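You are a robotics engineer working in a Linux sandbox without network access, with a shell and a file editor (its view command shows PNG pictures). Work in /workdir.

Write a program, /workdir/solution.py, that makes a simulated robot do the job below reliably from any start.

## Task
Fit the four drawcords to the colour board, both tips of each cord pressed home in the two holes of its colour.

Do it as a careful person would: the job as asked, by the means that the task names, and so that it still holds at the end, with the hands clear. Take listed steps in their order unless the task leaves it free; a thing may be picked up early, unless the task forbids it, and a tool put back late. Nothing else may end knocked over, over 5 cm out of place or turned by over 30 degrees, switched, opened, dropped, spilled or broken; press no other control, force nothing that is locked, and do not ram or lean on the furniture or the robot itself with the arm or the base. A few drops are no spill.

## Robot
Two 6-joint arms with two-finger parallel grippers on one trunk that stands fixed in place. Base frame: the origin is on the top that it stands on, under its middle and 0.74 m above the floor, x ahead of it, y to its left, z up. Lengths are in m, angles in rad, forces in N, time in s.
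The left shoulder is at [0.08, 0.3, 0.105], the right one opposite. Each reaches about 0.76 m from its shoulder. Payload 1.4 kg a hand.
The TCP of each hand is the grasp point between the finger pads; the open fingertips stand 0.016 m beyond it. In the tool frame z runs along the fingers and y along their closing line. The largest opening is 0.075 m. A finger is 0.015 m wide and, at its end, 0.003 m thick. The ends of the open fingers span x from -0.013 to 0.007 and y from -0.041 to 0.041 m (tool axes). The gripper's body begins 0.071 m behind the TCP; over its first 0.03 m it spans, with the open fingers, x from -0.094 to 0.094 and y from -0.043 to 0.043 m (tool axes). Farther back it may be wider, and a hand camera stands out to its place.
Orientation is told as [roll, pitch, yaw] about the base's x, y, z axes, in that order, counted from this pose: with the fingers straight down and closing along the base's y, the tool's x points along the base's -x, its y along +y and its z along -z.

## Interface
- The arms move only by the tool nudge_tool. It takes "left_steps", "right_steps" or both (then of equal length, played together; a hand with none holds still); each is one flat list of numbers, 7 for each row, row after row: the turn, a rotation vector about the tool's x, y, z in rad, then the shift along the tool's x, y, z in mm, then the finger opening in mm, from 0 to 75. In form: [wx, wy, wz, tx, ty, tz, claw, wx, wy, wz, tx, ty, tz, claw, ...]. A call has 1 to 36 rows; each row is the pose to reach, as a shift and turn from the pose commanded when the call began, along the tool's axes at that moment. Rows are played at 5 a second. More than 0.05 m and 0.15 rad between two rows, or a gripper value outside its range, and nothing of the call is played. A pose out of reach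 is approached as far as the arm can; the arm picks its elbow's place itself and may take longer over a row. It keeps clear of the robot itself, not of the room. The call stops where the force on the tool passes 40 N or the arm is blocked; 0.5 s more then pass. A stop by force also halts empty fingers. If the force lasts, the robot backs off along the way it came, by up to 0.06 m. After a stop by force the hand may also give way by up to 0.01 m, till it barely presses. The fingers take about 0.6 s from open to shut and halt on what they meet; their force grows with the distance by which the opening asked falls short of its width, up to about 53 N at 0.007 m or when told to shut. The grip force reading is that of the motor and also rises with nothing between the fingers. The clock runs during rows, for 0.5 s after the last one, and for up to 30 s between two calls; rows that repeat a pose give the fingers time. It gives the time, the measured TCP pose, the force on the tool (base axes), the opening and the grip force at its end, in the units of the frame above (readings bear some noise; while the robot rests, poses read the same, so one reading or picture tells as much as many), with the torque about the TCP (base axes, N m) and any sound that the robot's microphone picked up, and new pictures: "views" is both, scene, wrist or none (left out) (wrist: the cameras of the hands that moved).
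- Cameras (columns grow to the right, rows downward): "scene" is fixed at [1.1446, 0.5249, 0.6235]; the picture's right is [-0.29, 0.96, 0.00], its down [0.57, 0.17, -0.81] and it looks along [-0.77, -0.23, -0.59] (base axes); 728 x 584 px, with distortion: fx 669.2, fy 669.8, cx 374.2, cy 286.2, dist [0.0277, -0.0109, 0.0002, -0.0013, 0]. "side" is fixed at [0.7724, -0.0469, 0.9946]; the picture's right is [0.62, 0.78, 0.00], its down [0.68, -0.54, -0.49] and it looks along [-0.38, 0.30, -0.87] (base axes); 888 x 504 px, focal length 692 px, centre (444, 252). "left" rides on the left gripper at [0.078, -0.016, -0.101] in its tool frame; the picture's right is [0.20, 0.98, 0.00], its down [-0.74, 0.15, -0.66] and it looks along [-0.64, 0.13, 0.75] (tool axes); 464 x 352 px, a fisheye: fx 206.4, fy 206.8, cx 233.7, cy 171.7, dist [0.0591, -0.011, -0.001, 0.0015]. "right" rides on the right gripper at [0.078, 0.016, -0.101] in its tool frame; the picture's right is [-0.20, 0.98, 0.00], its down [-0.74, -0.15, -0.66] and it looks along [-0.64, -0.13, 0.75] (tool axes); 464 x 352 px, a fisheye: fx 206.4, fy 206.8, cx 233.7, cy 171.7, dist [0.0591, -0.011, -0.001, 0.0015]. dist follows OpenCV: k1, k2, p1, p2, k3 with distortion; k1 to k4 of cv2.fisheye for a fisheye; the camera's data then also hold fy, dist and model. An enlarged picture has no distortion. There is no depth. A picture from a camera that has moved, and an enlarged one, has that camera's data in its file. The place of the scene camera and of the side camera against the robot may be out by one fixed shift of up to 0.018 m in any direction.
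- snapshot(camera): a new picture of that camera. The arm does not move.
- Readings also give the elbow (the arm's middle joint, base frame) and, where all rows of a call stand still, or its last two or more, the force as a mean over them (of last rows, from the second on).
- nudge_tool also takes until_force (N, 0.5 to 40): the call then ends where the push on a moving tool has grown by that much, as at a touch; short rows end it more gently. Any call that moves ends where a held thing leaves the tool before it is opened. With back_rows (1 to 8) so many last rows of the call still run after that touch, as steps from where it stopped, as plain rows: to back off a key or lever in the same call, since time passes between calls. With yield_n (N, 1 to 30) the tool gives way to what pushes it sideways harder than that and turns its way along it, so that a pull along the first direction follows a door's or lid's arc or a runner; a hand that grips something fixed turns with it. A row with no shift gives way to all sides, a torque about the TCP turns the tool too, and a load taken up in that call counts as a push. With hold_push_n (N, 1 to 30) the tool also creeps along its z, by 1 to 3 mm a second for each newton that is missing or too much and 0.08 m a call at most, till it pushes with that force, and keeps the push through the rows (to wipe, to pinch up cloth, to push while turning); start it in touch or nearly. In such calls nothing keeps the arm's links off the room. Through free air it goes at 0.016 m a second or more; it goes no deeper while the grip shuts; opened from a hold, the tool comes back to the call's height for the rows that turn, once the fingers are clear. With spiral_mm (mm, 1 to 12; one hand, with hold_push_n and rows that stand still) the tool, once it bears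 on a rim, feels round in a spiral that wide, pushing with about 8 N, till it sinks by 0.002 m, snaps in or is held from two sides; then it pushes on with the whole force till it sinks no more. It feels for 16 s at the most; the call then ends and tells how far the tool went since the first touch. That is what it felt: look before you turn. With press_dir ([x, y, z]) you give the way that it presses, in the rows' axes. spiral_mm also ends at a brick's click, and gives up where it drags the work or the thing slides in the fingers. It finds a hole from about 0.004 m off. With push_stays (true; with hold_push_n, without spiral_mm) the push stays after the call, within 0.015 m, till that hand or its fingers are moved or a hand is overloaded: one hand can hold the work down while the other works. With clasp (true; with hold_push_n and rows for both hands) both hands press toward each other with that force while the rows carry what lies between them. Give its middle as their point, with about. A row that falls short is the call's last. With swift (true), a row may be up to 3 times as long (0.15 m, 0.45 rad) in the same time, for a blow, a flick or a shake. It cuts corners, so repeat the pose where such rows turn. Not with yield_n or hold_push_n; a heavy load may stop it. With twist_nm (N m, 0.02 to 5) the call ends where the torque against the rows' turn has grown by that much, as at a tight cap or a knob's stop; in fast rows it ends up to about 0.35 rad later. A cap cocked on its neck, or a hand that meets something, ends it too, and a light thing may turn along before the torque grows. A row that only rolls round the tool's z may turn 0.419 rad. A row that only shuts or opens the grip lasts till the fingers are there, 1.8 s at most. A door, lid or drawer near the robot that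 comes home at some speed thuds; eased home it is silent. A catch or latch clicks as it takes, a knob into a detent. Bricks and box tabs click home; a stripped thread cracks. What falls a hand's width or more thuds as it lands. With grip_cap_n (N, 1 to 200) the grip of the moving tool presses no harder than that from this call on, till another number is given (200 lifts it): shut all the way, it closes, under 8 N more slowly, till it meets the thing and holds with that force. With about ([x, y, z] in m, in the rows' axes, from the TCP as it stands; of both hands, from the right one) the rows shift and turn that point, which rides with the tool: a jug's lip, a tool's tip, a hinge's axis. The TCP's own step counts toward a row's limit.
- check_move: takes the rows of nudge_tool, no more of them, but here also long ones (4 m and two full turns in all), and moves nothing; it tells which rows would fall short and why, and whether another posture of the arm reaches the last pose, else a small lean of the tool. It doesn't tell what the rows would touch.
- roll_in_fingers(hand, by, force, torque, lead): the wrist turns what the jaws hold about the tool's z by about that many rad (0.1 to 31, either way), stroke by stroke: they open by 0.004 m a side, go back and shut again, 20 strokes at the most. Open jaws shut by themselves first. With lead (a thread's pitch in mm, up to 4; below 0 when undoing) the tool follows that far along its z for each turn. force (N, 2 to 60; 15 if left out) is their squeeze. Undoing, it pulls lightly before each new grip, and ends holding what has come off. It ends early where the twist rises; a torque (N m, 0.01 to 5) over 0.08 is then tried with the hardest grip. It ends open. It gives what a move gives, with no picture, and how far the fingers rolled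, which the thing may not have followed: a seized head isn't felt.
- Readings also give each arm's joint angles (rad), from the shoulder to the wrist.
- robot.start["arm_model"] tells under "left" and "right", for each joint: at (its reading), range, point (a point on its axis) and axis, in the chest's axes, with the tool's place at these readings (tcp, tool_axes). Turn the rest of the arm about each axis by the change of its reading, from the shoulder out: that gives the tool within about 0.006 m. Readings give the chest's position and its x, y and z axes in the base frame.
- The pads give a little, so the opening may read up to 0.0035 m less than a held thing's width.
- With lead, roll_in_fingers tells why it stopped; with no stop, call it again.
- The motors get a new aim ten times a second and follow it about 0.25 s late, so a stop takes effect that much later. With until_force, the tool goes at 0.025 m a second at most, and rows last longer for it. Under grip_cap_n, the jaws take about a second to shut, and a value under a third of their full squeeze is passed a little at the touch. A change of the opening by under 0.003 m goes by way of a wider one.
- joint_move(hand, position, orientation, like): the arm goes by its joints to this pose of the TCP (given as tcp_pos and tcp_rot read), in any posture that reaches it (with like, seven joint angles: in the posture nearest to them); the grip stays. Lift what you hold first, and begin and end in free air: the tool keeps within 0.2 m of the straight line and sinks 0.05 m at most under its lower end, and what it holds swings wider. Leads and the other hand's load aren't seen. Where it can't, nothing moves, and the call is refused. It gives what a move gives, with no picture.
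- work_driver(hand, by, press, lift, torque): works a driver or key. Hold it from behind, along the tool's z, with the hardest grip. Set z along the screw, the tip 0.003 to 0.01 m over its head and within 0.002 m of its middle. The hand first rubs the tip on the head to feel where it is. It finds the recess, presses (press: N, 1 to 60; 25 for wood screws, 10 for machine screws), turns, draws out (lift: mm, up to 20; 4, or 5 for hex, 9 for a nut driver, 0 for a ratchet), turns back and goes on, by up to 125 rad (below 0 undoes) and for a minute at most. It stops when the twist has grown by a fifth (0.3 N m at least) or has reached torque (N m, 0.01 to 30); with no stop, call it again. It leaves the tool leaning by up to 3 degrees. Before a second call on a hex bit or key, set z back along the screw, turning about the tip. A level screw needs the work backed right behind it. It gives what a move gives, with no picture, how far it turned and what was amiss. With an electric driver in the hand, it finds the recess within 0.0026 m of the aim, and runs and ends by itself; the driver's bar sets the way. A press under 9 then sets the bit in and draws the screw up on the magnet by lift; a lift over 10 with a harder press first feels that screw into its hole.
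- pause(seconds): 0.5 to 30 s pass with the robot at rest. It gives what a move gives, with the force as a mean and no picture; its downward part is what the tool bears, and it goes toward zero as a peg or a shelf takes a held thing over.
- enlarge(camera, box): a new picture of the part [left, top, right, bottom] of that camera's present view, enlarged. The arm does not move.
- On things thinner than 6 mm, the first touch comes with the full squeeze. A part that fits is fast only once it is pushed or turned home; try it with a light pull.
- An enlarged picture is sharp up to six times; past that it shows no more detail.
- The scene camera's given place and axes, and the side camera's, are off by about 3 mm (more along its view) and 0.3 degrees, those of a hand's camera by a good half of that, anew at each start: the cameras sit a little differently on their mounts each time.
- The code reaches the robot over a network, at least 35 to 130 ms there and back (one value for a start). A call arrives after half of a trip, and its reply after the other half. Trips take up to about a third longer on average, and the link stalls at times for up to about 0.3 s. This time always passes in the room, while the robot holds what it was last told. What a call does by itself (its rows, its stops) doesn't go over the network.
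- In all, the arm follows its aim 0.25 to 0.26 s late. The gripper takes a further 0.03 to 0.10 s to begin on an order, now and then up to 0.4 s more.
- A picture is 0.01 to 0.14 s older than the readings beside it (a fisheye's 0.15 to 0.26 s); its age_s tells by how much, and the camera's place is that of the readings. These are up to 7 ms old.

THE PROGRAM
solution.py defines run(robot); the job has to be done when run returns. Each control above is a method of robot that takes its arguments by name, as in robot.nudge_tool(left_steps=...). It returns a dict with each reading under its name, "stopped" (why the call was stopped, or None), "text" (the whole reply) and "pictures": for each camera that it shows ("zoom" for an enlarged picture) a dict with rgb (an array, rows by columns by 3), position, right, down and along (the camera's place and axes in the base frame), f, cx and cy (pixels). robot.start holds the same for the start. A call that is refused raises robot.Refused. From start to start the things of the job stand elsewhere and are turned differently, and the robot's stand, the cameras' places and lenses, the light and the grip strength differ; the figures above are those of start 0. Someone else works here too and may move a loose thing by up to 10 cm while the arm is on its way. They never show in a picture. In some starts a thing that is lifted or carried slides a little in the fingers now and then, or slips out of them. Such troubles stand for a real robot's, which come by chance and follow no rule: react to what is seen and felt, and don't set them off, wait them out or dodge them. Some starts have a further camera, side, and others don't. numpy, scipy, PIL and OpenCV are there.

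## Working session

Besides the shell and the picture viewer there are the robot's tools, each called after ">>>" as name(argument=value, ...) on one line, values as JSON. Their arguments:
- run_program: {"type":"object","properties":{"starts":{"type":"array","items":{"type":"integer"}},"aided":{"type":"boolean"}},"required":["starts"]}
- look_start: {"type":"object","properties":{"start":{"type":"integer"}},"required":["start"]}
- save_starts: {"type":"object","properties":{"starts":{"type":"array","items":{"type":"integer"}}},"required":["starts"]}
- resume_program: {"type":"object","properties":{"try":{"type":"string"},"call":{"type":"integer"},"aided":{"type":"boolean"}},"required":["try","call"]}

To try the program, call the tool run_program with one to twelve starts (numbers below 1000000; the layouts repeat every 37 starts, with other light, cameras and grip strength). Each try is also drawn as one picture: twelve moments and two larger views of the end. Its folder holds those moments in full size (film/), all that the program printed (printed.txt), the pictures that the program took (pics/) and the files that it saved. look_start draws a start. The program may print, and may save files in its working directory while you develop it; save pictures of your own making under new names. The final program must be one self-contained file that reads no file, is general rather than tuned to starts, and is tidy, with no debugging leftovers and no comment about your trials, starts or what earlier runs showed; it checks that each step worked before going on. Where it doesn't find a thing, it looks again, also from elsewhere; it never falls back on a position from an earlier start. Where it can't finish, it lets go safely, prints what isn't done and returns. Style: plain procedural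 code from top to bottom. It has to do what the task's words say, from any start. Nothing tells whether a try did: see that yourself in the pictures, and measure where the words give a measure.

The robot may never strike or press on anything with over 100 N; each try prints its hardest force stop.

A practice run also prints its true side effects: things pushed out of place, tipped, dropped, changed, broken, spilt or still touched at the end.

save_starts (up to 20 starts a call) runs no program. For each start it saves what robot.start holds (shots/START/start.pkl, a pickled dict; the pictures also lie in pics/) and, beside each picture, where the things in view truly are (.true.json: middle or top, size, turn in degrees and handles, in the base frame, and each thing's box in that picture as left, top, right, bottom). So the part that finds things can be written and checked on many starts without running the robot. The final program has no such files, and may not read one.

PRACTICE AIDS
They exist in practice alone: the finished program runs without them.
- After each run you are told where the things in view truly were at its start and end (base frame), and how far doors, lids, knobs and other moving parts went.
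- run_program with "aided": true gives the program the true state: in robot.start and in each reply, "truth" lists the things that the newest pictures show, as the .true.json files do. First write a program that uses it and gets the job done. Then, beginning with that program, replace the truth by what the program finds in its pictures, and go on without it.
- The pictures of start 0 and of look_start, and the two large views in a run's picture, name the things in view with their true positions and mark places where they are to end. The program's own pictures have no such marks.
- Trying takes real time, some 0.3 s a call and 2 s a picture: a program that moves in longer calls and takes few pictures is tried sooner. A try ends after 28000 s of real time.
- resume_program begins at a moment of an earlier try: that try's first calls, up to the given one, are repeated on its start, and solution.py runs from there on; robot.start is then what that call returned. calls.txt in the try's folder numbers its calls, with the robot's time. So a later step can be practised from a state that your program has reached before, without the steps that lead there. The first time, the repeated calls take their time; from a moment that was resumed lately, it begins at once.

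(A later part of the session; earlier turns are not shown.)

```bash
cd /workdir; sed -n 360,700p src/p8_task.py
```

```text
            found = grips(thing, slants)
            for grip in found:
                grip.cost += .5 * (1 + grip.R[2, 2]) + (thing.radius == CORD_RADIUS) * (.7 - 4 * min(nearest, .13))
            options += sorted(found, key=lambda grip: grip.cost)[:1]
    options.sort(key=lambda grip: grip.cost)
    plans = [plan for plan in (lay_out(grip, tips) for grip in options[:10]) if plan]
    if not plans:
        return False
    plan = min(plans, key=lambda plan: plan.cost)
    D_say('shift to', mm(plan.R @ plan.grip.p + plan.shift), round(rotvec(plan.R)[2] / DEG), 'cost', round(plan.cost, 2))  #D
    held = take(plan.grip)
    S.failed.append((plan.grip.p, plan.grip.R))
    if held:
        lay_down(plan, held, tips)
    return True


# ---------------------------------------------------------------- fitting a tip

def pin_of(held):
    return held.centre + PIN_END * held.axis


def pin_place(held):
    p, R = hand()
    return p + S.error + R @ pin_of(held)


def hand_for(held, place, R):
    """The TCP that puts a held tip's pin at a place."""
    return place - S.error - R @ pin_of(held)


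def bring_pin(held, place, R, rest=2):
    return straight(hand_for(held, place, R), R, .4, rest)


def seating_pose(held, hole, before=None):
    """The tool's axes for pressing a held tip into a hole, or None. Stays near the given axes if any."""
    slant = slant_of(held.axis)
    azimuths, slack = combinations(np.arange(-180, 180, 5) * DEG, np.array([0, 1.5, 3, 5]) * DEG)
    R = leaning(azimuths, np.sign(slant) * slack - slant)
    p = HOLES[hole] - UP * (PIN_END - SHOULDER) - R @ pin_of(held)
    room = np.minimum(spare(motor_angles(p, R)), spare(motor_angles(p + UP * .06, R)) + .03)
    rigid, among = clearances(p, R, OPEN, hole // 2)
    cost = 100 * np.maximum(.004 - rigid, 0) + 10 * among + 2 * slack + 20 * slack ** 2 + np.maximum(.25 - room, 0)
    cost += .3 * R[:, 0, 1] ** 2
    if before is not None:
        turned = np.linalg.norm(rotvec(R @ before.T), axis=1)
        cost += .2 * turned + 100 * (R[:, :, 1] @ before[:, 1] < 0)
    cost[(room < .03) | (rigid < -.003)] = np.inf
    i = cost.argmin()
    return SimpleNamespace(R=R[i], cost=cost[i]) if cost[i] < 100 else None


def land_free_tip(held):
    """Carry a cord in by one tip and stand the hanging one on the board. Gives the hole for the held tip and the tool's axes."""
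    holes = free_holes(held.colour)
    poses = [seating_pose(held, hole) for hole in holes]
    if not all(poses):
        return None, None
    first = int(held.side * poses[0].R[1, 1] * HOLES[holes[0], 1] > 0)
    above, R = standing_place(holes[first]) + UP * .17, poses[first].R
    lift(.22)
    travel(within_range(motor_angles(above - R @ pin_of(held), R)), .22, pace=.7)
    play([], rest=4)
    if not still_held(held):
        return None, None
    here = pin_place(held)
    offset = R[:, 1] * held.side * .04 - UP * .115
    stay = near_to(here + offset + UP * PIN_END, -UP, .03, 1.)
    views = close_views(here * [1, 0, 1] - UP * .1, .11)
    places = places_round(here, .1, (.034, here[2] - .03), .004)
    tips = find_tips(views, held.colour, places, lambda c, a: stay(c, a) + dangling(c, a))
    D_tips('hanging', views, tips)  #D
    D_shot('hanging', here - UP * .05, .13)  #D
    if tips:
        offset = pin_of(max(tips, key=seen_in_depth)) - here
    D_say('offset', mm(offset), 'side', held.side)  #D
    if abs(offset[1]) > .015:
        first = int(offset[1] * HOLES[holes[0], 1] > 0)
    spot, R = standing_place(holes[1 - first]), poses[first].R
    offset = R @ hand()[1].T @ offset
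    bring_pin(held, spot - offset + UP * .02, R)
    bring_pin(held, spot - offset - UP * .03, R, rest=0)
    return holes[first], R


def push(held, place, R, force):
    """Send the pin to a depth of its own length under a place, and push on by a force. Gives how far down it is."""
    home = motor_angles(hand_for(held, place - UP * (PIN_END - SHOULDER), R), R)
    p, axes, _, _ = chain(home + errors().offset)
    per_newton = -jacobian(home + errors().offset, p + axes @ pin_of(held))[2] / STIFFNESS
    play([home + S.trail + force * per_newton], .15)
    return BOARD_TOP - pin_place(held)[2]


def aim(held, place, R, heights):
    """Bring the pin down over a place, correcting on the way until it is there."""
    for height in heights:
        creep(hand_for(held, place + UP * height, R), R)
        if height < .005 and np.linalg.norm((pin_place(held) - place)[:2]) < .0008:
            break
    S.trail = np.clip(S.command - S.q, -1.5 * LAG, 1.5 * LAG)


def look_in_hand(held):
    """Measure how the tip sits in the fingers, given how far out its pin stands."""
    p, R = hand()
    views = close_views(p + R @ held.centre, .03)
    p, R = hand()
    p = p + S.error
    stay, pin = near_to(p + R @ held.centre, R @ held.axis, .003, .1), pin_place(held)

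    def between_pads(centres, axes):
        misses = (centres - p) @ R[:, 1] / .0012, axes @ R[:, 1] / .03, (centres[:, 2] + PIN_END * axes[:, 2] - pin[2]) / .0015
        return stay(centres, axes) + .03 * sum(miss ** 2 for miss in misses)

    tip = fit_tip(views, held.colour, p + R @ held.centre, R @ held.axis, between_pads)
    D_tips('in hand', views, [tip], (held, p, R))  #D
    if tip.proof.max() > .15:
        held.centre, held.axis = (tip.centre - p) @ R, tip.axis @ R


def feel_board(held, place, R):
    """Touch the board with the pin, which tells how far out the pin stands."""
    aim(held, place, R, (.01,))
    for _ in range(2):
        depth = push(held, place, R, 5)
        D_say('touch', mm(depth), S.reply['left_force'])  #D
        held.centre = held.centre + (UP * (depth - GIVE)) @ R
        if depth < .007:
            break
    bring_pin(held, place + UP * .006, R)


def press_home(held, hole, R, offsets):
    """Try the pin at these offsets from where the hole is seen; once it sinks in, press till it snaps."""
    S.snapped = False
    for k, offset in enumerate(offsets):
        place = HOLES[hole] + offset
        if k == 0:
            bring_pin(held, place + UP * .008, R)
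            hand_view()
        aim(held, place, R, (.006, .004, .003, .003, .003))
        D_pin('aim', held, hole)  #D
        for force in (5, 12, 18, 25):
            depth = push(held, place, R, force)
            D_pin(f'press {force}', held, hole)  #D
            if S.snapped or depth < GIVE + .0015:
                break
        if S.snapped or not still_held(held) or depth > GIVE + .0015:
            break
        bring_pin(held, place + UP * .005, R, rest=0)
    return S.snapped


def seat(held, hole, R):
    """Seat a tip that is held near its hole; looks and feels anew after a miss."""
    beside = HOLES[hole] * [1, .6, 1] - R[:, 2] * [.02, .02, 0]
    ring = heading(np.arange(6) * 60 * DEG)
    for offsets in ([0], [0, *ring * .0022], [0, *ring * .004]):
        bring_pin(held, beside + UP * .018, R, rest=0)
        if not still_held(held):
            return False
        feel_board(held, beside, R)
        look_in_hand(held)
        pose = still_held(held) and seating_pose(held, hole, R)
        if not pose:
            return False
        R = pose.R
        D_say('seating', hole, np.round(R[:, 2], 2), round(pose.cost, 2))  #D
        if press_home(held, hole, R, offsets):
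            S.seated.add(hole)
            return True
        ease()
        bring_pin(held, pin_place(held) * [1, 1, 0] + UP * (BOARD_TOP + .012), R)
    return False


def fit_first(held):
    """Seat the tip by which a cord is held, with the other left standing by its own hole."""
    hole, R = land_free_tip(held)
    if hole is None or not seat(held, hole, R):
        put_down(held)
        return False
    let_go()
    S.lying[held.colour] = np.zeros((0, 3))
    D_shot('first')  #D
    return True


def swing_to(held, place, R):
    """Take a tip whose cord is fast at the other end to a place, on the lowest arc that is clear."""
    p, before = hand()
    straight(p * [1, 1, 0] + UP * max(p[2] + .015, BOARD_TOP + .04), before, .5, 0)
    t = np.linspace(0, 1, 9)[1:, None]
    start, goal = hand()[0], hand_for(held, place, R)
    axes = rotation(rotvec(R @ before.T) * t) @ before
    for rise in (0, .015, .03, .045):
        path = within_range(motor_angles(start + (goal - start) * t + UP * rise * np.sin(np.pi * t), axes))
        if clearances(*tool_pose(path), OPEN)[0].min() > .01:
            break
    go(path, .4, 0)


def fit_second(grip, hole):
    """Seat a cord's second tip; if that fails, it is left standing by its hole."""
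    held = take(grip)
    if held is None:
        return False
    pose = seating_pose(held, hole, grip.R)
    if pose:
        swing_to(held, standing_place(hole) + UP * .02, pose.R)
        if not seat(held, hole, pose.R):
            bring_pin(held, standing_place(hole) + UP * .002, hand()[1])
    let_go()
    D_shot('second')  #D
    return hole in S.seated


def pull_out(hole):
    """Draw a seated tip out of the board again. Gives what is held, or None."""
    S.seated.remove(hole)
    grip = upright_grip(SimpleNamespace(colour=hole // 2, radius=TIP_RADIUS, centre=HOLES[hole] + UP * SHOULDER, axis=-UP), hole)
    held = grip and take(grip)
    S.popped = False
    if held:
        p, R = hand()
        straight(p + UP * .04, R, .25)
        held.side = -np.sign(HOLES[hole, 1] * R[1, 1])
        if still_held(held):
            S.popped = False
            return held
        let_go()
    if not S.popped:
        S.seated.add(hole)
    return None


# ---------------------------------------------------------------- the job

def start_cord(colour, shift):
    """Seat a loose cord's first tip, or else bring that nearer: clear the board of another cord, or shift this one.

    Tells whether it got on; None if there is no way to.
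    """
    views = overview()
    for other in range(4):
        tips = locate(other, views) if other != colour and lies_on_board(other) and S.cleared.count(other) < 3 else []
        if tips and shift_cord(tips):
            S.cleared.append(other)
            return True
    tips = locate(colour, views)
    if not tips:
        return None
    grip = first_grip(tips)
    if (shift or not grip) and shift_cord(tips):
        return True
    if not grip:
        return None
    held = take(grip)
    S.failed.append((grip.p, grip.R))
    if held is None:
        return False
    held.side = 1 if rest_of_cord(grip.thing) * np.cross(UP, grip.thing.axis) @ grip.R[:, 1] > 0 else -1
    return fit_first(held)


def fit_cord(colour):
    """Work on one cord until both its tips are in, or until no way is left.

    If the second tip cannot be had, the first is drawn out and the cord stood up anew, or every other time laid down first.
    """
    misses = restarts = 0
    for _ in range(14):
        holes = free_holes(colour)
        if len(holes) == 2:
            got_on = start_cord(colour, misses > 1)
        elif len(holes) == 1:
            azimuths = np.array([15, -25, 60] if misses < 2 else []) * DEG
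            tips = examine(colour, standing_place(holes[0]) + UP * .015, azimuths, 45 * DEG)
            grip = tips and upright_grip(tips[0], holes[0])
            if grip:
                got_on = fit_second(grip, holes[0])
            else:
                held = pull_out(holes[0] ^ 1)
                got_on = held is not None
                restarts += got_on
                if held and restarts % 2:
                    fit_first(held)
                elif held:
                    put_down(held)
        if not holes or got_on is None:
            return
        misses = 0 if got_on else misses + 1


def check_board():
    """Look at every tip that was heard to snap in; one that is seen not to be home counts as loose again."""
    stand_back()
    S.popped = False
    views = close_views(UP * .03, .11)
    for hole in sorted(S.seated) if views else []:
        S.seated.remove(hole)
        home = HOLES[hole] + UP * SHOULDER
        tip = fit_tip(views, hole // 2, home, -UP, near_to(home, -UP, .003, .05))
        D_tips(f'check {hole}', views, [tip])  #D
        if tip.bare.max() < .3 and (tip.proof.max() < .5 or np.linalg.norm(tip.centre - home) < .005):
            S.seated.add(hole)


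def run(robot):
    begin(robot)
    if not find_board() or not survey():
        print('Not done: the colour board was not found, no cord is fitted.')
        return
    # The hand leans toward the board's green end when it presses, so the far colours go first.
    for _ in range(2):
        for colour in (3, 2, 1, 0):
            fit_cord(colour)
            if S.popped:
                check_board()
        check_board()
        if len(S.seated) == len(HOLES):
            print('Done: all four cords are fitted.')
            return
    for colour, name in enumerate(COLOURS):
        if free_holes(colour):
            print(f'Not done: {len(free_holes(colour))} of the {name} cord\'s tips are not in the board.')
```

```bash
cd /workdir; cat src/p6_tips.py src/p7_start.py dev/log.py
```

```text
# ---------------------------------------------------------------- finding tips

def outlines():
    """A tip's outline, shrunk and grown a little, for each whole degree between its axis and the sight line."""
    slant = np.arange(91)[:, None, None] * DEG
    normal = np.arange(72)[:, None] * 5 * DEG
    along = (PROFILE[:, 0] - BODY_MIDDLE) * np.sin(slant) * np.cos(normal)
    support = (along + PROFILE[:, 1] * np.hypot(np.cos(slant) * np.cos(normal), np.sin(normal))).max(2)
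    around = np.arange(-14, 15) * np.interp(slant, [20 * DEG, 40 * DEG], [360 / 29, 11]) * DEG
    facing = np.maximum(np.cos(normal - around), 1e-6)
    radii = [((support[..., None] + offset) / facing).min(1) for offset in (-.0009, .0009)]
    return [r[..., None] * heading(around[:, 0])[..., :2] for r in radii]


INSIDE, OUTSIDE = outlines()


def colour_mask(view, colour, printed=0.):
    """Where the view shows this colour. The marks printed on the board count only so much, seated tips not at all."""
    a, b = HOLES[2 * colour], HOLES[2 * colour + 1]
    rim = heading(np.arange(24) * 15 * DEG) * (RING + .001)
    bar = np.array([.0022, 0, 0])
    shapes = [(shape, printed) for shape in (a + rim, b + rim, np.array([a + bar, b + bar, b - bar, a - bar]))]
    shapes += [(np.r_[HOLES[k] + rim / 2, HOLES[k] + rim * .45 + UP * .023], 0) for k in S.seated if k // 2 == colour]
    weight = np.ones(view['label'].shape, np.float32)
    for shape, value in shapes:
        cv2.fillPoly(weight, [cv2.convexHull(np.rint(project(view, shape) * 8).astype(np.int32))], value, shift=3)
    return weight * (view['label'] == colour + 1)


def blurred(view, image, place, width):
    sigma = max(.4, width * view['f'] / np.linalg.norm(place - view['position']))
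    return cv2.GaussianBlur(image.astype(np.float32), (0, 0), sigma)


def silhouette(view, images, centres, axes):
    """For poses of a tip: the share of its outline with its colour inside, with its colour outside, and with bare ground inside."""
    middle = centres + BODY_MIDDLE * axes
    sight = unit(middle - view['position'])
    across = unit(np.cross(sight, axes))
    plane = np.stack([np.cross(across, sight), across], 1)
    slant = np.rint(np.arccos(np.minimum(abs((sight * axes).sum(1)), 1)) / DEG).astype(int)
    stub = centres[:, None] + axes[:, None] * np.array([[-.0185], [-.02], [-.022]])
    inside = project(view, np.concatenate([middle[:, None] + INSIDE[slant] @ plane, stub], 1))
    outside = project(view, middle[:, None] + OUTSIDE[slant] @ plane)
    return np.array([sample(image, pixels).mean(1) for image, pixels in zip(images, (inside, outside, inside))])


def ground_gap(centres, axes):
    """How far tips in these poses are above the table or the board; a pin may be in a hole."""
    flat = np.sqrt(np.maximum(1 - axes[..., 2] ** 2, 0))
    gaps = [centres[..., 2] + along * axes[..., 2] - radius * flat - surface(centres + along * axes)
            for along, radius in ((PIN_END - .001, .002), (SHOULDER, .006), (-.008, .006), (-.016, .0036))]
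    pins = centres + (PIN_END - .004) * axes
    in_hole = np.linalg.norm(pins[..., None, :2] - HOLES[:, :2], axis=-1).min(-1) < .003
    gaps[0] = np.where(in_hole, np.maximum(gaps[0], 0), gaps[0])
    return np.min(gaps, 0)


def resting(centres, axes):
    """A cost for tips that float or sink in, and for any whose pin points up."""
    gap = ground_gap(centres, axes)
    return .1 * np.log1p((gap / np.where(gap < 0, .001, .004)) ** 2) + .3 * np.maximum(axes[:, 2] - .1, 0)


def lying_flat(centres, axes):
    return resting(centres, axes) + .02 * np.log1p((axes[:, 2] / .15) ** 2)


def dangling(centres, axes):
    """A cost for tips whose pins do not point down."""
    return .3 * (1 + axes[:, 2])


def near_to(centre, axis, shift=.003, angle=.15):
    """A cost for tips that are far from a given pose."""
    return lambda centres, axes: .03 * (np.log1p((((centres - centre) / shift) ** 2).sum(1)) + (((axes - axis) / angle) ** 2).sum(1))


def fit_tip(views, colour, centre, axis, prior):
    """The pose of a tip near a place that suits the views best, by a shrinking random search.

    Each view may be out by about its 'doubt'; that shift is searched for as well.
    """
    random = np.random.default_rng(0)
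    images = [[blurred(view, mask, centre, .0006) for mask in (colour_mask(view, colour, .4), colour_mask(view, colour), view['pale'])]
              for view in views]
    shifts, weights = np.zeros((len(views), 3)), np.array([-.3, 1, 1])
    axes = unit(random.normal(size=(600, 3)))
    if axis is None:
        axes[::2] = unit(axes[::2] * [1, 1, 0])
        centres = centre - BODY_MIDDLE * axes
    else:
        centres = centre + .002 * random.normal(size=(600, 3)) + axis * random.uniform(-.012, .012, (600, 1))
        axes = unit(axis + .15 * random.random((600, 1)) * axes)
    for step in np.geomspace(1.5, .05, 20):
        shares = np.array([silhouette(view, masks, centres + shift, axes) for view, masks, shift in zip(views, images, shifts)])
        cost = weights @ shares.sum(0) + prior(centres, axes)
        best = np.argsort(cost)[:12]
        right, spill, bare = shares[..., best[0]].T
        tip = SimpleNamespace(colour=colour, radius=TIP_RADIUS, centre=centres[best[0]], axis=axes[best[0]], cost=cost[best[0]],
                              proof=right - spill - bare, bare=bare, views=views, shifts=shifts)
        for i, view in enumerate(views if step < .8 and len(views) > 1 else []):
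            tries = shifts[i] + np.linspace(0, .7 * view['doubt'], 40)[:, None] * random.normal(size=(40, 3))
            misfit = weights @ silhouette(view, images[i], tip.centre + tries, np.tile(tip.axis, (40, 1)))
            shifts[i] = tries[np.argmin(misfit + .03 * ((tries / view['doubt']) ** 2).sum(1))]
        middles, axes = (centres + BODY_MIDDLE * axes)[best], axes[best]
        parent = random.integers(len(best), size=240)
        size = step * random.uniform(.2, 1, (240, 1))
        flip = np.where(random.random((240, 1)) < .2 * (axis is None), -1, 1)
        axes = np.r_[axes, unit(flip * axes[parent] + .25 * size * random.normal(size=(240, 3)))]
        centres = np.r_[middles, middles[parent] + .002 * size * random.normal(size=(240, 3))] - BODY_MIDDLE * axes
    return tip


def convincing(tip):
    return tip.proof.max() > .48 and tip.bare.max() < .35


def seen_in_depth(tip):
    """Whether two views show the tip from directions far enough apart to fix its pose."""
    sights = np.array([unit(view['position'] - tip.centre) for view, proof in zip(tip.views, tip.proof) if proof > .33])
    return len(sights) > 1 and (sights @ sights.T).min() < np.cos(25 * DEG)


def find_tips(views, colour, places, prior):
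    """Loose tips of a colour whose bodies lie at or near some of these places, the clearest first."""
    for k in S.seated:
        places = places[np.linalg.norm(places - HOLES[k] - UP * .012, axis=1) > .013]
    if not views or not len(places):
        return []
    middle, score, tips = np.median(places, 0), 0, []
    for view in views:
        solid = blurred(view, colour_mask(view, colour, .3) - .3 * view['pale'], middle, .003)
        score = score + sample(solid - .6 * blurred(view, colour_mask(view, colour), middle, .011), project(view, places))
    places, score = places[score > .25], score[score > .25]
    for _ in range(6):
        if not len(score):
            break
        place = places[score.argmax()]
        tip = fit_tip(views, colour, place, None, prior)
        if convincing(tip) and all(np.linalg.norm(tip.centre - t.centre) > .011 for t in tips):
            tips.append(tip)
        keep = np.linalg.norm(places - place, axis=1) > .016
        places, score = places[keep], score[keep]
    return sorted(tips, key=lambda t: t.cost)


# ---------------------------------------------------------------- getting to know the place

def find_board():
    """Search the fixed cameras' pictures for the board; lift and swing the arm aside if it is hidden."""
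    for swing in (0, .7, -.7):
        if swing:
            play([within_range(np.array([swing, -.1, 1.6, 1., np.pi / 2, 0]))])
        cameras = [c for c in ('scene', 'side', 'left') if c in S.robot.start['pictures']]
        for camera in cameras:
            score, S.board = search_board(S.robot.snapshot(camera=camera)['pictures'][camera])
            if score > 4.5:
                return True
    return False


def survey():
    """Look at the board from all round, which calibrates the arm, and chart the table from those views."""
    p, R = hand()
    go([within_range(motor_angles(p + UP * .06, turn(R[:, 1], -.3) @ R))], rest=0)
    sights = []
    for ahead, aside, height, azimuth, lean in ((-.03, 0, .17, 0, 15), (-.08, -.13, .17, -45, 15), (-.03, 0, .14, 65, -50),
                                                (.06, 0, .14, 65, -35), (.05, .05, .14, 5, 20), (.03, .1, .16, -50, -50),
                                                (-.03, .01, .14, -75, -50), (.05, -.05, .13, -45, 25), (-.1, 0, .2, 0, 35)):
        out = outward(np.zeros(3))
        pose = turn(UP, out) @ [ahead, aside, height], leaning(out + azimuth * DEG, lean * DEG)
        go([within_range(motor_angles(*pose))], rest=4)
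        sights.append((hand_view(rough=True), S.q, S.slack))
        if len(sights) == 2:
            views = fixed_views()
    while len(S.sights) > 5 and calibrate().max() > 7:
        del S.sights[calibrate().argmax()]
    D_say('survey', len(S.sights), calibrate().round(1), mm(S.calibration))  #D
    for view, q, slack in sights:
        position, axes = camera_pose(q, slack)
        views.append(dict(view, position=position, axes=axes))
    chart_table(views + fixed_views())
    return len(S.sights) >= 5


def begin(robot):
    S.robot, S.opening, S.adrift, S.snapped, S.popped = robot, OPEN, False, False, False
    S.calibration, S.sights, S.fixed, S.seated = np.zeros(19), [], {}, set()
    S.lag, S.error = np.array([LAG, -LAG]), np.zeros(3)
    S.lying, S.failed, S.cleared = [np.zeros((0, 3))] * 4, [], []
    load_arm(robot.start)



import pickle,time,traceback
np.set_printoptions(precision=4,suppress=True,linewidth=200)
class Capped(Exception): pass
CAP=750
LOG=[];VIEWS=[];PANELS=[];SHOTS=[];STATES=[]
class Spy:
    def __init__(s,r,side=True):
        s.r=r;s.start=dict(r.start);s.Refused=r.Refused;s.n=0;s.truth={};s.pics=0;s.side='side' in r.start['pictures']
        if not side: s.start['pictures']={k:v for k,v in r.start['pictures'].items() if k!='side'}
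    def __getattr__(s,n):
        f=getattr(s.r,n)
        def g(**k):
            if s.n>=CAP: raise Capped()
            r=f(**k);s.n+=1;s.last=r;s.pics+=len(r.get('pictures') or ())
            if r.get('truth'):
                for c in COLOURS:
                    t=[np.r_[toboard(t['centre'])*1000,t.get('tilt',-1)] for t in r['truth'] if t['name']==c+' cord tip']
                    if t: s.truth[c]=t
            return r
        return g
_play=play
def play(w,pace=1.,rest=2):
    q0=S.q;c0=S.command;ok=_play(w,pace,rest);r=S.reply
    LOG.append(dict(kind='move',n=S.robot.n,q0=q0,c0=c0,q=S.q,c=S.command,F=r['left_force'],T=r['left_torque'],t=r['time_s'],o=r['left_opening']))
    x=[l for l in r['text'].split('\n') if l and not l.startswith(('left_','right_','chest','time','left joints','stops so far'))]
    if x or not ok: say('   !',S.robot.n,r['time_s'],r['stopped'],[l[:200] for l in x])
    return ok
TRACE=open('trace.txt','w')
def say(*a): print(*a,file=TRACE,flush=True)
def keep(v,tag=''):
    if v is None: return
    w=dict({k:x for k,x in v.items() if k not in('label','pale')},tag=tag,q=S.q,slack=S.slack,n=S.robot.n,seated=set(S.seated))
    w['rgb']=cv2.imencode('.jpg',v['rgb'],[1,95,cv2.IMWRITE_JPEG_SAMPLING_FACTOR,cv2.IMWRITE_JPEG_SAMPLING_FACTOR_444])[1];VIEWS.append(w);return v
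def dump(name='log.pkl'):
    fx={c:{k:x for k,x in v.items() if k not in('label','pale','rgb')} for c,v in S.fixed.items()}
    pickle.dump(dict(log=LOG,views=VIEWS,states=STATES,S=dict({k:v for k,v in vars(S).items() if k not in('robot','reply')},fixed=fx)),open(name,'wb'))
def toboard(c): return (np.array(c)-[.4375,.339,0])@turn(UP,np.pi/4)
def mm(x): return np.round(np.array(x)*1000,1).tolist()
def crop(v,im,P,r=.022,n=260):
    u=project(v,P);h=r*v['f']/np.linalg.norm(P-v['position']);M=np.array([[n/2/h,0,n/2-u[0]*n/2/h],[0,n/2/h,n/2-u[1]*n/2/h]])
    return cv2.warpAffine(im,M,(n,n)),M
def panel(v,t,sh,txt,n=160,r=.03):
    im,M=crop(v,v['rgb'],t.centre,r,n);c=t.centre+sh
    mid=c+BODY_MIDDLE*t.axis;s=unit(mid-v['position']);ac=unit(np.cross(s,t.axis));pl=np.stack([np.cross(ac,s),ac]);sl=int(round(np.arccos(min(1,abs(s@t.axis)))/DEG))
    for u in project(v,mid+(INSIDE[sl]+OUTSIDE[sl])/2@pl): cv2.circle(im,tuple(np.rint(M@np.r_[u,1]).astype(int)),1,(255,255,0),-1)
    cv2.circle(im,tuple(np.rint(M@np.r_[project(v,c+PIN_END*t.axis),1]).astype(int)),2,(255,0,255),-1)
    cv2.putText(im,txt,(2,12),0,.38,(0,0,0),3);cv2.putText(im,txt,(2,12),0,.38,(255,255,255),1)
    return im[:,:,::-1].copy()
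def terr(t):
    T=S.robot.truth.get(COLOURS[t.colour])
    if not T: return ''
    g=min(T,key=lambda g:np.linalg.norm(g[:3]-t.centre*1000));return f" e{np.round(t.centre*1000-g[:3]).astype(int).tolist()}/{g[3]:.0f}"
def D_say(*a): say(f"[{S.robot.n} {S.reply['time_s']:.0f}s]",*a)
def D_tips(tag,views,tips,extra=None):
    out=[]
    for t in tips[:2]:
        out.append(f"{COLOURS[t.colour][0]}{np.round(t.centre*1000).astype(int).tolist()} az{np.arctan2(t.axis[1],t.axis[0])/DEG:.0f} tilt{np.arccos(-t.axis[2])/DEG:.0f} p{np.round(t.proof,2)} b{t.bare.max():.2f}"+terr(t))
    if extra:
        h,p,R=extra;t=tips[0];a=t.axis@R;out.append(f"was {mm(h.centre)} {np.arctan2(-h.axis[0],h.axis[2])/DEG:.0f} now {mm((t.centre-p)@R)} {np.arctan2(-a[0],a[2])/DEG:.0f} {np.arcsin(a[1])/DEG:.0f}")
    D_say(tag,len(tips),' | '.join(out),[np.round(g).astype(int).tolist() for g in S.robot.truth.get(COLOURS[S.cur],[])] if not tips else '')
    if not tag.startswith('check') or tag=='check 0':
        for v in views: keep(v,tag)
    for t in tips[:1 if tag!='examine' else 2]:
        for v,sh in zip(views,t.shifts): PANELS.append(panel(v,t,sh,f"{S.robot.n} {tag} {v['camera']}"))
def D_state(tag,p): D_say(tag,mm(hand()[0]-p),'F',S.reply['left_force'],'open',S.reply['left_opening'])
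def D_pin(tag,held,hole): D_say(tag,mm(pin_place(held)-HOLES[hole]),'F',S.reply['left_force'])
def D_shot(tag,P=(0,0,.06),r=.16):
    if not SHOOT: return
    for v in list(S.fixed.values())[:SHOOT]:
        z=enlarged(v,np.array(P),r)
        if z: im,_=crop(z,z['rgb'],np.array(P),r,360);cv2.putText(im,f"{S.robot.n} {tag}",(2,14),0,.5,(0,0,0),1);SHOTS.append(im[:,:,::-1].copy())
def D_chart():
    STATES.append(dict(n=S.robot.n,lying=list(S.lying),seated=set(S.seated),q=S.q))
    D_say('chart',[len(x) for x in S.lying],[int(lies_on_board(c)) for c in range(4)])
def sheet(ims,cols,name,per):
    for k in range(0,len(ims),per):
        x=ims[k:k+per];x=x+[x[0]*0]*(-len(x)%cols);cv2.imwrite(f'{name}{k//per}.jpg',np.vstack([np.hstack(x[i:i+cols]) for i in range(0,len(x),cols)]))
def finish():
    sheet(PANELS,12,'fits',96);sheet(SHOTS,5,'shots',20);dump()
    print('calls',S.robot.n,'pictures',S.robot.pics,'cpu',round(time.process_time()),'side' if 'side' in S.fixed else 'no side',sorted(S.seated))
_fit_cord=fit_cord
def fit_cord(c):
    S.cur=c;D_say('=====',COLOURS[c]);_fit_cord(c);D_say('seated',sorted(S.seated))
_run=run
def run(robot):
    try: _run(Spy(robot,WITH_SIDE(robot)))
    except Capped: print('capped')
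    except BaseException: traceback.print_exc(file=TRACE);TRACE.flush();raise
    finally: finish()
```

```bash
cd /workdir; cat src/p4_board.py dev/ld.py dev/plan.py dev/sub.py; ls runs; ls runs/020 | head -20
```

```text
# ---------------------------------------------------------------- the board and the calibration

def ring_scores(view, places, step):
    """For each colour, how like a ring of the board the surroundings of each place on a grid are."""
    label = sample(view['label'], project(view, places), 0)
    n = int(.02 / step)
    r = np.hypot(*np.mgrid[-n:n + 1, -n:n + 1]) * step
    inner, outer = r < RING - .001, (r > RING + .002) & (r < .0205)
    kernel = (inner / inner.sum() - outer / outer.sum()).astype(np.float32)
    return [cv2.filter2D((label == k + 1).astype(np.float32), -1, kernel) for k in range(4)]


def search_board(picture):
    """The board's place and turn in the base frame by one picture's own camera data, and a score up to 8."""
    step = .004
    X, Y = np.meshgrid(np.arange(0, .9, step), np.arange(-.3, .9, step), indexing='ij')
    view = make_view(picture, picture['position'], camera_axes(picture))
    scores = ring_scores(view, np.stack([X, Y, X * 0 + BOARD_TOP], -1), step)
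    scores = [cv2.GaussianBlur(maximum_filter(s, 3), (3, 3), 0) for s in scores]
    best = 0, None
    for yaw in np.arange(0, 360, 3) * DEG:
        shifts = np.rint(HOLES @ turn(UP, yaw).T / step).astype(int)
        total = sum(np.roll(scores[k // 2], -shifts[k, :2], (0, 1)) for k in range(8))
        i = total.argmax()
        if total.flat[i] > best[0]:
            best = total.flat[i], np.array([X.flat[i], Y.flat[i], 0, yaw])
    return best


def ring_edges(view, reach):
    """Pixels where a ring's rim meets the white of the board, and the hole of each."""
    radii = RING + np.linspace(-reach, reach, 25)
    spokes = heading(np.arange(40) * np.pi / 20)[:, None] * radii[:, None]
    u = project(view, HOLES[:, None, None] + spokes)
    label, pale = sample(view['label'], u, 0), sample(view['pale'], u, 0)
    white = sample(view['rgb'].min(2).astype(np.float32), u)
    pixels, holes = [], []
    for k, j in zip(*np.nonzero(pale[..., -1])):
        inside = np.nonzero(label[k, j] == k // 2 + 1)[0]
        if len(inside) < 3 or inside[-1] > 20:
            continue
        w = white[k, j]
        low, high = np.median(w[inside]), w[inside[-1]:].max()
        i = inside[0] + np.argmax(w[inside[0]:] > (low + high) / 2)
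        if high > 1.6 * low and w[-1] > .8 * high and i > 0 and w[i] > w[i - 1]:
            share = ((low + high) / 2 - w[i - 1]) / (w[i] - w[i - 1])
            pixels.append(u[k, j, i - 1] * (1 - share) + u[k, j, i] * share)
            holes.append(k)
    return np.array(pixels), np.array(holes, int)


def fit_to_board(view, shift, angle):
    """The camera's pose that puts the rings where the view shows them, or None.

    shift and angle tell how far the view's own pose may be out.
    """
    def moved(x):
        return dict(view, position=view['position'] + x[:3], axes=rotation(x[3:6]) @ view['axes'])

    def misses(x, directions, holes):
        position, directions = view['position'] + x[:3], directions @ rotation(x[3:6]).T
        distance = (BOARD_TOP - position[2]) / directions[:, 2]
        return position + directions * distance[:, None] - HOLES[holes], distance

    def prior(x):
        return np.r_[x[:3] / shift, x[3:6] / angle, x[6] / .5]

    def rim_misses(x):
        miss, distance = misses(x, directions, holes)
        return np.r_[((np.linalg.norm(miss, axis=1) - RING) * view['f'] / distance - x[6]) / .3, prior(x)]

    x = np.zeros(7)
    if shift > .005:
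        X, Y = np.meshgrid(*[np.arange(-.14, .14, .002)] * 2)
        places = np.stack([X, Y, X * 0 + BOARD_TOP], -1)
        scores = ring_scores(view, places, .002)
        near = [scores[k // 2] * (np.linalg.norm(places - HOLES[k], axis=2) < .04) for k in range(8)]
        holes = [k for k in range(8) if near[k].max() > .5]
        if len(holes) < 3:
            return None
        directions = unit(places.reshape(-1, 3)[[near[k].argmax() for k in holes]] - view['position'])
        x = least_squares(lambda x: np.r_[misses(x, directions, holes)[0].ravel() / .0015, prior(x)],
                          x, loss='soft_l1', x_scale=.01).x
    for reach in (.006, .004):
        pixels, holes = ring_edges(moved(x), reach)
        if len(holes) < 30:
            return None
        directions = rays(view, pixels)
        fit = least_squares(rim_misses, x, loss='cauchy', x_scale=.01)
        x = fit.x
    good = abs(rim_misses(x)[:-7]) < 2.5
    if (np.bincount(holes[good], minlength=8) > 10).sum() < 3 or good.mean() < .6:
        return None
    return dict(moved(x), covariance=np.linalg.inv(fit.jac.T @ fit.jac)[:6, :6])


def calibrate():
    """Fit the joints' offsets, the board's pose and the camera's mount to all sights of the board.

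    Gives how far each sight is from that fit, in standard deviations.
    """
    spread = np.r_[.01, .02, .02, [.06] * 3, [.03] * 3, .003, .003, .05, [.002] * 3, [.004] * 3, .004]
    q, slack, positions, axes, weights = map(np.array, zip(*S.sights))

    def misfit(x):
        p, R = camera_pose(q, slack, x)
        miss = np.c_[p - positions, rotvec(R @ axes.transpose(0, 2, 1))]
        return np.r_[x / spread, apply(weights, miss).ravel()]

    fit = least_squares(misfit, S.calibration, x_scale=.01, loss='soft_l1', f_scale=2)
    S.calibration = fit.x
    return np.linalg.norm(fit.fun[len(spread):].reshape(-1, 6), axis=1)


def hand_view(rough=False):
    """A view from the hand's camera. Where it shows the board, it refines the calibration and S.error.

    S.error is how far the TCP truly lies from where the calibration puts it in this posture.
    """
    if (abs(S.command - S.q) > 2.5 * LAG).any():
        play([], rest=3)
    picture = dict(S.robot.snapshot(camera='left')['pictures']['left'], camera='left')
    view = make_view(picture, *camera_pose(S.q, S.slack))
    fitted = fit_to_board(view, *((.02, .1) if rough else (.004, .02)))
    S.error = np.zeros(3)
    if fitted is None:
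        return dict(view, doubt=.002)
    covariance = fitted['covariance']
    if all(abs(sight[0] - S.q).max() > .05 for sight in S.sights):
        weight = np.linalg.cholesky(np.linalg.inv(.3 * covariance + np.diag([.0004] * 3 + [.002] * 3) ** 2)).T
        S.sights.append((S.q, S.slack, fitted['position'], fitted['axes'], weight))
        calibrate()
    position, axes = camera_pose(S.q, S.slack)
    model = np.diag([.001] * 3 + [.003] * 3) ** 2
    x = model @ np.linalg.solve(model + covariance, np.r_[fitted['position'] - position, rotvec(fitted['axes'] @ axes.T)])
    S.error = x[:3] + np.cross(x[3:], hand()[0] - position)
    return dict(view, position=position + x[:3], axes=rotation(x[3:]) @ axes, doubt=.0005)


def fixed_views():
    """New views from the fixed cameras; each is placed by the board as soon as it shows enough of it."""
    for camera in ('scene', 'side'):
        if camera not in S.robot.start['pictures']:
            continue
        picture = dict(S.robot.snapshot(camera=camera)['pictures'][camera], camera=camera, doubt=.0005)
        if camera in S.fixed:
            S.fixed[camera] = make_view(picture, S.fixed[camera]['position'], S.fixed[camera]['axes'])
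            continue
        axes = turn(UP, S.board[3])
        view = make_view(picture, (picture['position'] - S.board[:3]) @ axes, axes.T @ camera_axes(picture))
        view = fit_to_board(view, .03, .03)
        zoom = view and enlarged(view, UP * BOARD_TOP, .11)
        fitted = zoom and fit_to_board(zoom, .005, .005)
        if fitted and np.trace(fitted['covariance'][3:, 3:]) < .003 ** 2:
            S.fixed[camera] = dict(view, position=fitted['position'], axes=fitted['axes'] @ zoom['axes'].T @ view['axes'])
    return list(S.fixed.values())


import pickle,glob,time,sys,os
exec(''.join(open(f).read() for f in sorted(glob.glob('/workdir/src/p[1-8]*.py'))))
sys.path.insert(0,'/workdir/dev');from montage import montage
np.set_printoptions(precision=4,suppress=True,linewidth=200)
def load(run):
    D=pickle.load(open(f'/workdir/runs/{run}/log.pkl','rb'));vars(S).update(D['S']);return D
def toboard(c): return (np.array(c)-[.4375,.339,0])@turn(UP,np.pi/4)
def review(v): return make_view(v,v['position'],v['axes'],v['balance'])
def show(v,tips):
    im=v['rgb'].copy()
    for t in tips:
        mid=t.centre+BODY_MIDDLE*t.axis;s=unit(mid-v['position']);ac=unit(np.cross(s,t.axis));pl=np.stack([np.cross(ac,s),ac]);sl=int(round(np.arccos(abs(s@t.axis))/DEG))
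        for u in project(v,mid+(INSIDE[sl]+OUTSIDE[sl])/2@pl): cv2.circle(im,tuple(np.rint(u).astype(int)),1,(255,255,0),-1)
        cv2.circle(im,tuple(np.rint(project(v,t.centre+PIN_END*t.axis)).astype(int)),2,(255,0,255),-1)
    return im
def err(t,T):
    g=min(T,key=lambda g:np.linalg.norm(toboard(g['centre'])-t.centre));a=heading(np.array((g['yaw']-135)*DEG))
    d=(t.centre-toboard(g['centre']))*1e3
    return f"[{d@a:.1f} {d@np.cross(UP,a):.1f} {d[2]:.1f} {np.arccos(min(1,t.axis@a))/DEG:.0f}° w{t.wrong.max():.2f} r{t.right.min():.2f}]"
def crop(v,im,P,r=.022,n=260):
    u=project(v,P);h=r*v['f']/np.linalg.norm(P-v['position']);M=np.array([[n/2/h,0,n/2-u[0]*n/2/h],[0,n/2/h,n/2-u[1]*n/2/h]])
    return cv2.warpAffine(im,M,(n,n)),M
def panel(v,t,n=260,lab=False):
    im=v['rgb']
    if lab: im=np.array([[90,90,90],[0,200,0],[255,0,0],[0,0,255],[255,160,0]],np.uint8)[v['label']];im[v['pale']]=230
    im,M=crop(v,im,t.centre,n=n)
    mid=t.centre+BODY_MIDDLE*t.axis;s=unit(mid-v['position']);ac=unit(np.cross(s,t.axis));pl=np.stack([np.cross(ac,s),ac]);sl=int(round(np.arccos(abs(s@t.axis))/DEG))
    for O,c in((INSIDE,(255,255,0)),(OUTSIDE,(0,0,0))):
        for u in project(v,mid+O[sl]@pl): cv2.circle(im,tuple(np.rint(M@np.r_[u,1]).astype(int)),1,c,-1)
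    cv2.circle(im,tuple(np.rint(M@np.r_[project(v,t.centre+PIN_END*t.axis),1]).astype(int)),3,(255,0,255),-1)
    return im[:,:,::-1].copy()
def grid(rows,out='/workdir/viz/m1.png'):
    W=max(sum(x.shape[1] for x in r) for r in rows)
    cv2.imwrite(out,np.vstack([np.hstack(r+[np.zeros((r[0].shape[0],W-sum(x.shape[1] for x in r),3),np.uint8)]) for r in rows]))
_load=load
def load(run):
    D=_load(run)
    for v in D['views']:
        if v['rgb'].ndim<3: v['rgb']=cv2.imdecode(v['rgb'],1)
    return D
def mm(x): return np.round(np.array(x)*1000,1).tolist()
exec(open('/workdir/dev/ld.py').read())
import json
D=load('017_start0');S.calibration=np.zeros(19)
def D_say(*a): out.append(' '.join(map(str,a)))
def take(g): out.append(f'by {g.thing.radius} at {np.round(g.p*1000)} z{np.round(g.R[:,2],2)} c{g.cost:.2f}');return None
S.board=np.array([.4375,.339,0,np.pi/4]);open0=S.open_table
for s in (sys.argv[1:] or sorted(map(int,os.listdir('shots')))):
    st=pickle.load(open(f'shots/{s}/start.pkl','rb'));load_arm(st);S.seated=set();S.failed=[];S.lying=[np.zeros((0,3))]*4
    T=json.load(open(f'shots/{s}/pics/000_scene.true.json'))['things']
    views=[]
    for c in('scene','side'):
        if c in st['pictures']:
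            p=dict(st['pictures'][c],camera=c,doubt=.0005);ax=turn(UP,S.board[3]);v=make_view(p,(p['position']-S.board[:3])@ax,ax.T@camera_axes(p));v=fit_to_board(v,.03,.03)
            if v: views.append(v)
    chart_cords(views);line=f'{s} v{len(views)}'
    for c in(3,2,1,0):
        tips=[SimpleNamespace(colour=c,radius=TIP_RADIUS,centre=toboard(t['centre']),axis=heading(np.array((t['yaw']-135)*DEG))) for t in T if t['name']==COLOURS[c]+' cord tip']
        out=[]
        if not tips: line+=f' | {COLOURS[c][0]} ?';continue
        g=first_grip(tips)
        if g: line+=f' | {COLOURS[c][0]} {g.cost:.2f} {abs(rest_of_cord(g.thing))*1e3:.0f}/{max(abs(rest_of_cord(t)) for t in tips)*1e3:.0f}'
        else: ok=shift_cord(tips);line+=f' | {COLOURS[c][0]} {np.round(tips[0].centre[:2]*1000)} '+('; '.join(out) if ok else 'NO WAY')
        S.lying[c]=np.zeros((0,3));S.seated|={2*c,2*c+1}
    print(line,flush=True)
def sub(p,a,b):
    p='/workdir/src/'+p;s=open(p).read();assert s.count(a)==1,(p,a,s.count(a));open(p,'w').write(s.replace(a,b))
003_start0
004_start1
005_start0
006_start0
007_start0
008_start0
009_start0
010_start0
011_start0
012_start0
012_start17
012_start27
013_start0
013_start24
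013_start34
013_start36
014_start0
015_start0
016_start0
017_start0
018_start0
018_start1
019_start0
020_start0
020_start11
020_start2
020_start21
020_start26
020_start33
020_start5
020_start7ls: cannot access 'runs/020': No such file or directory
```

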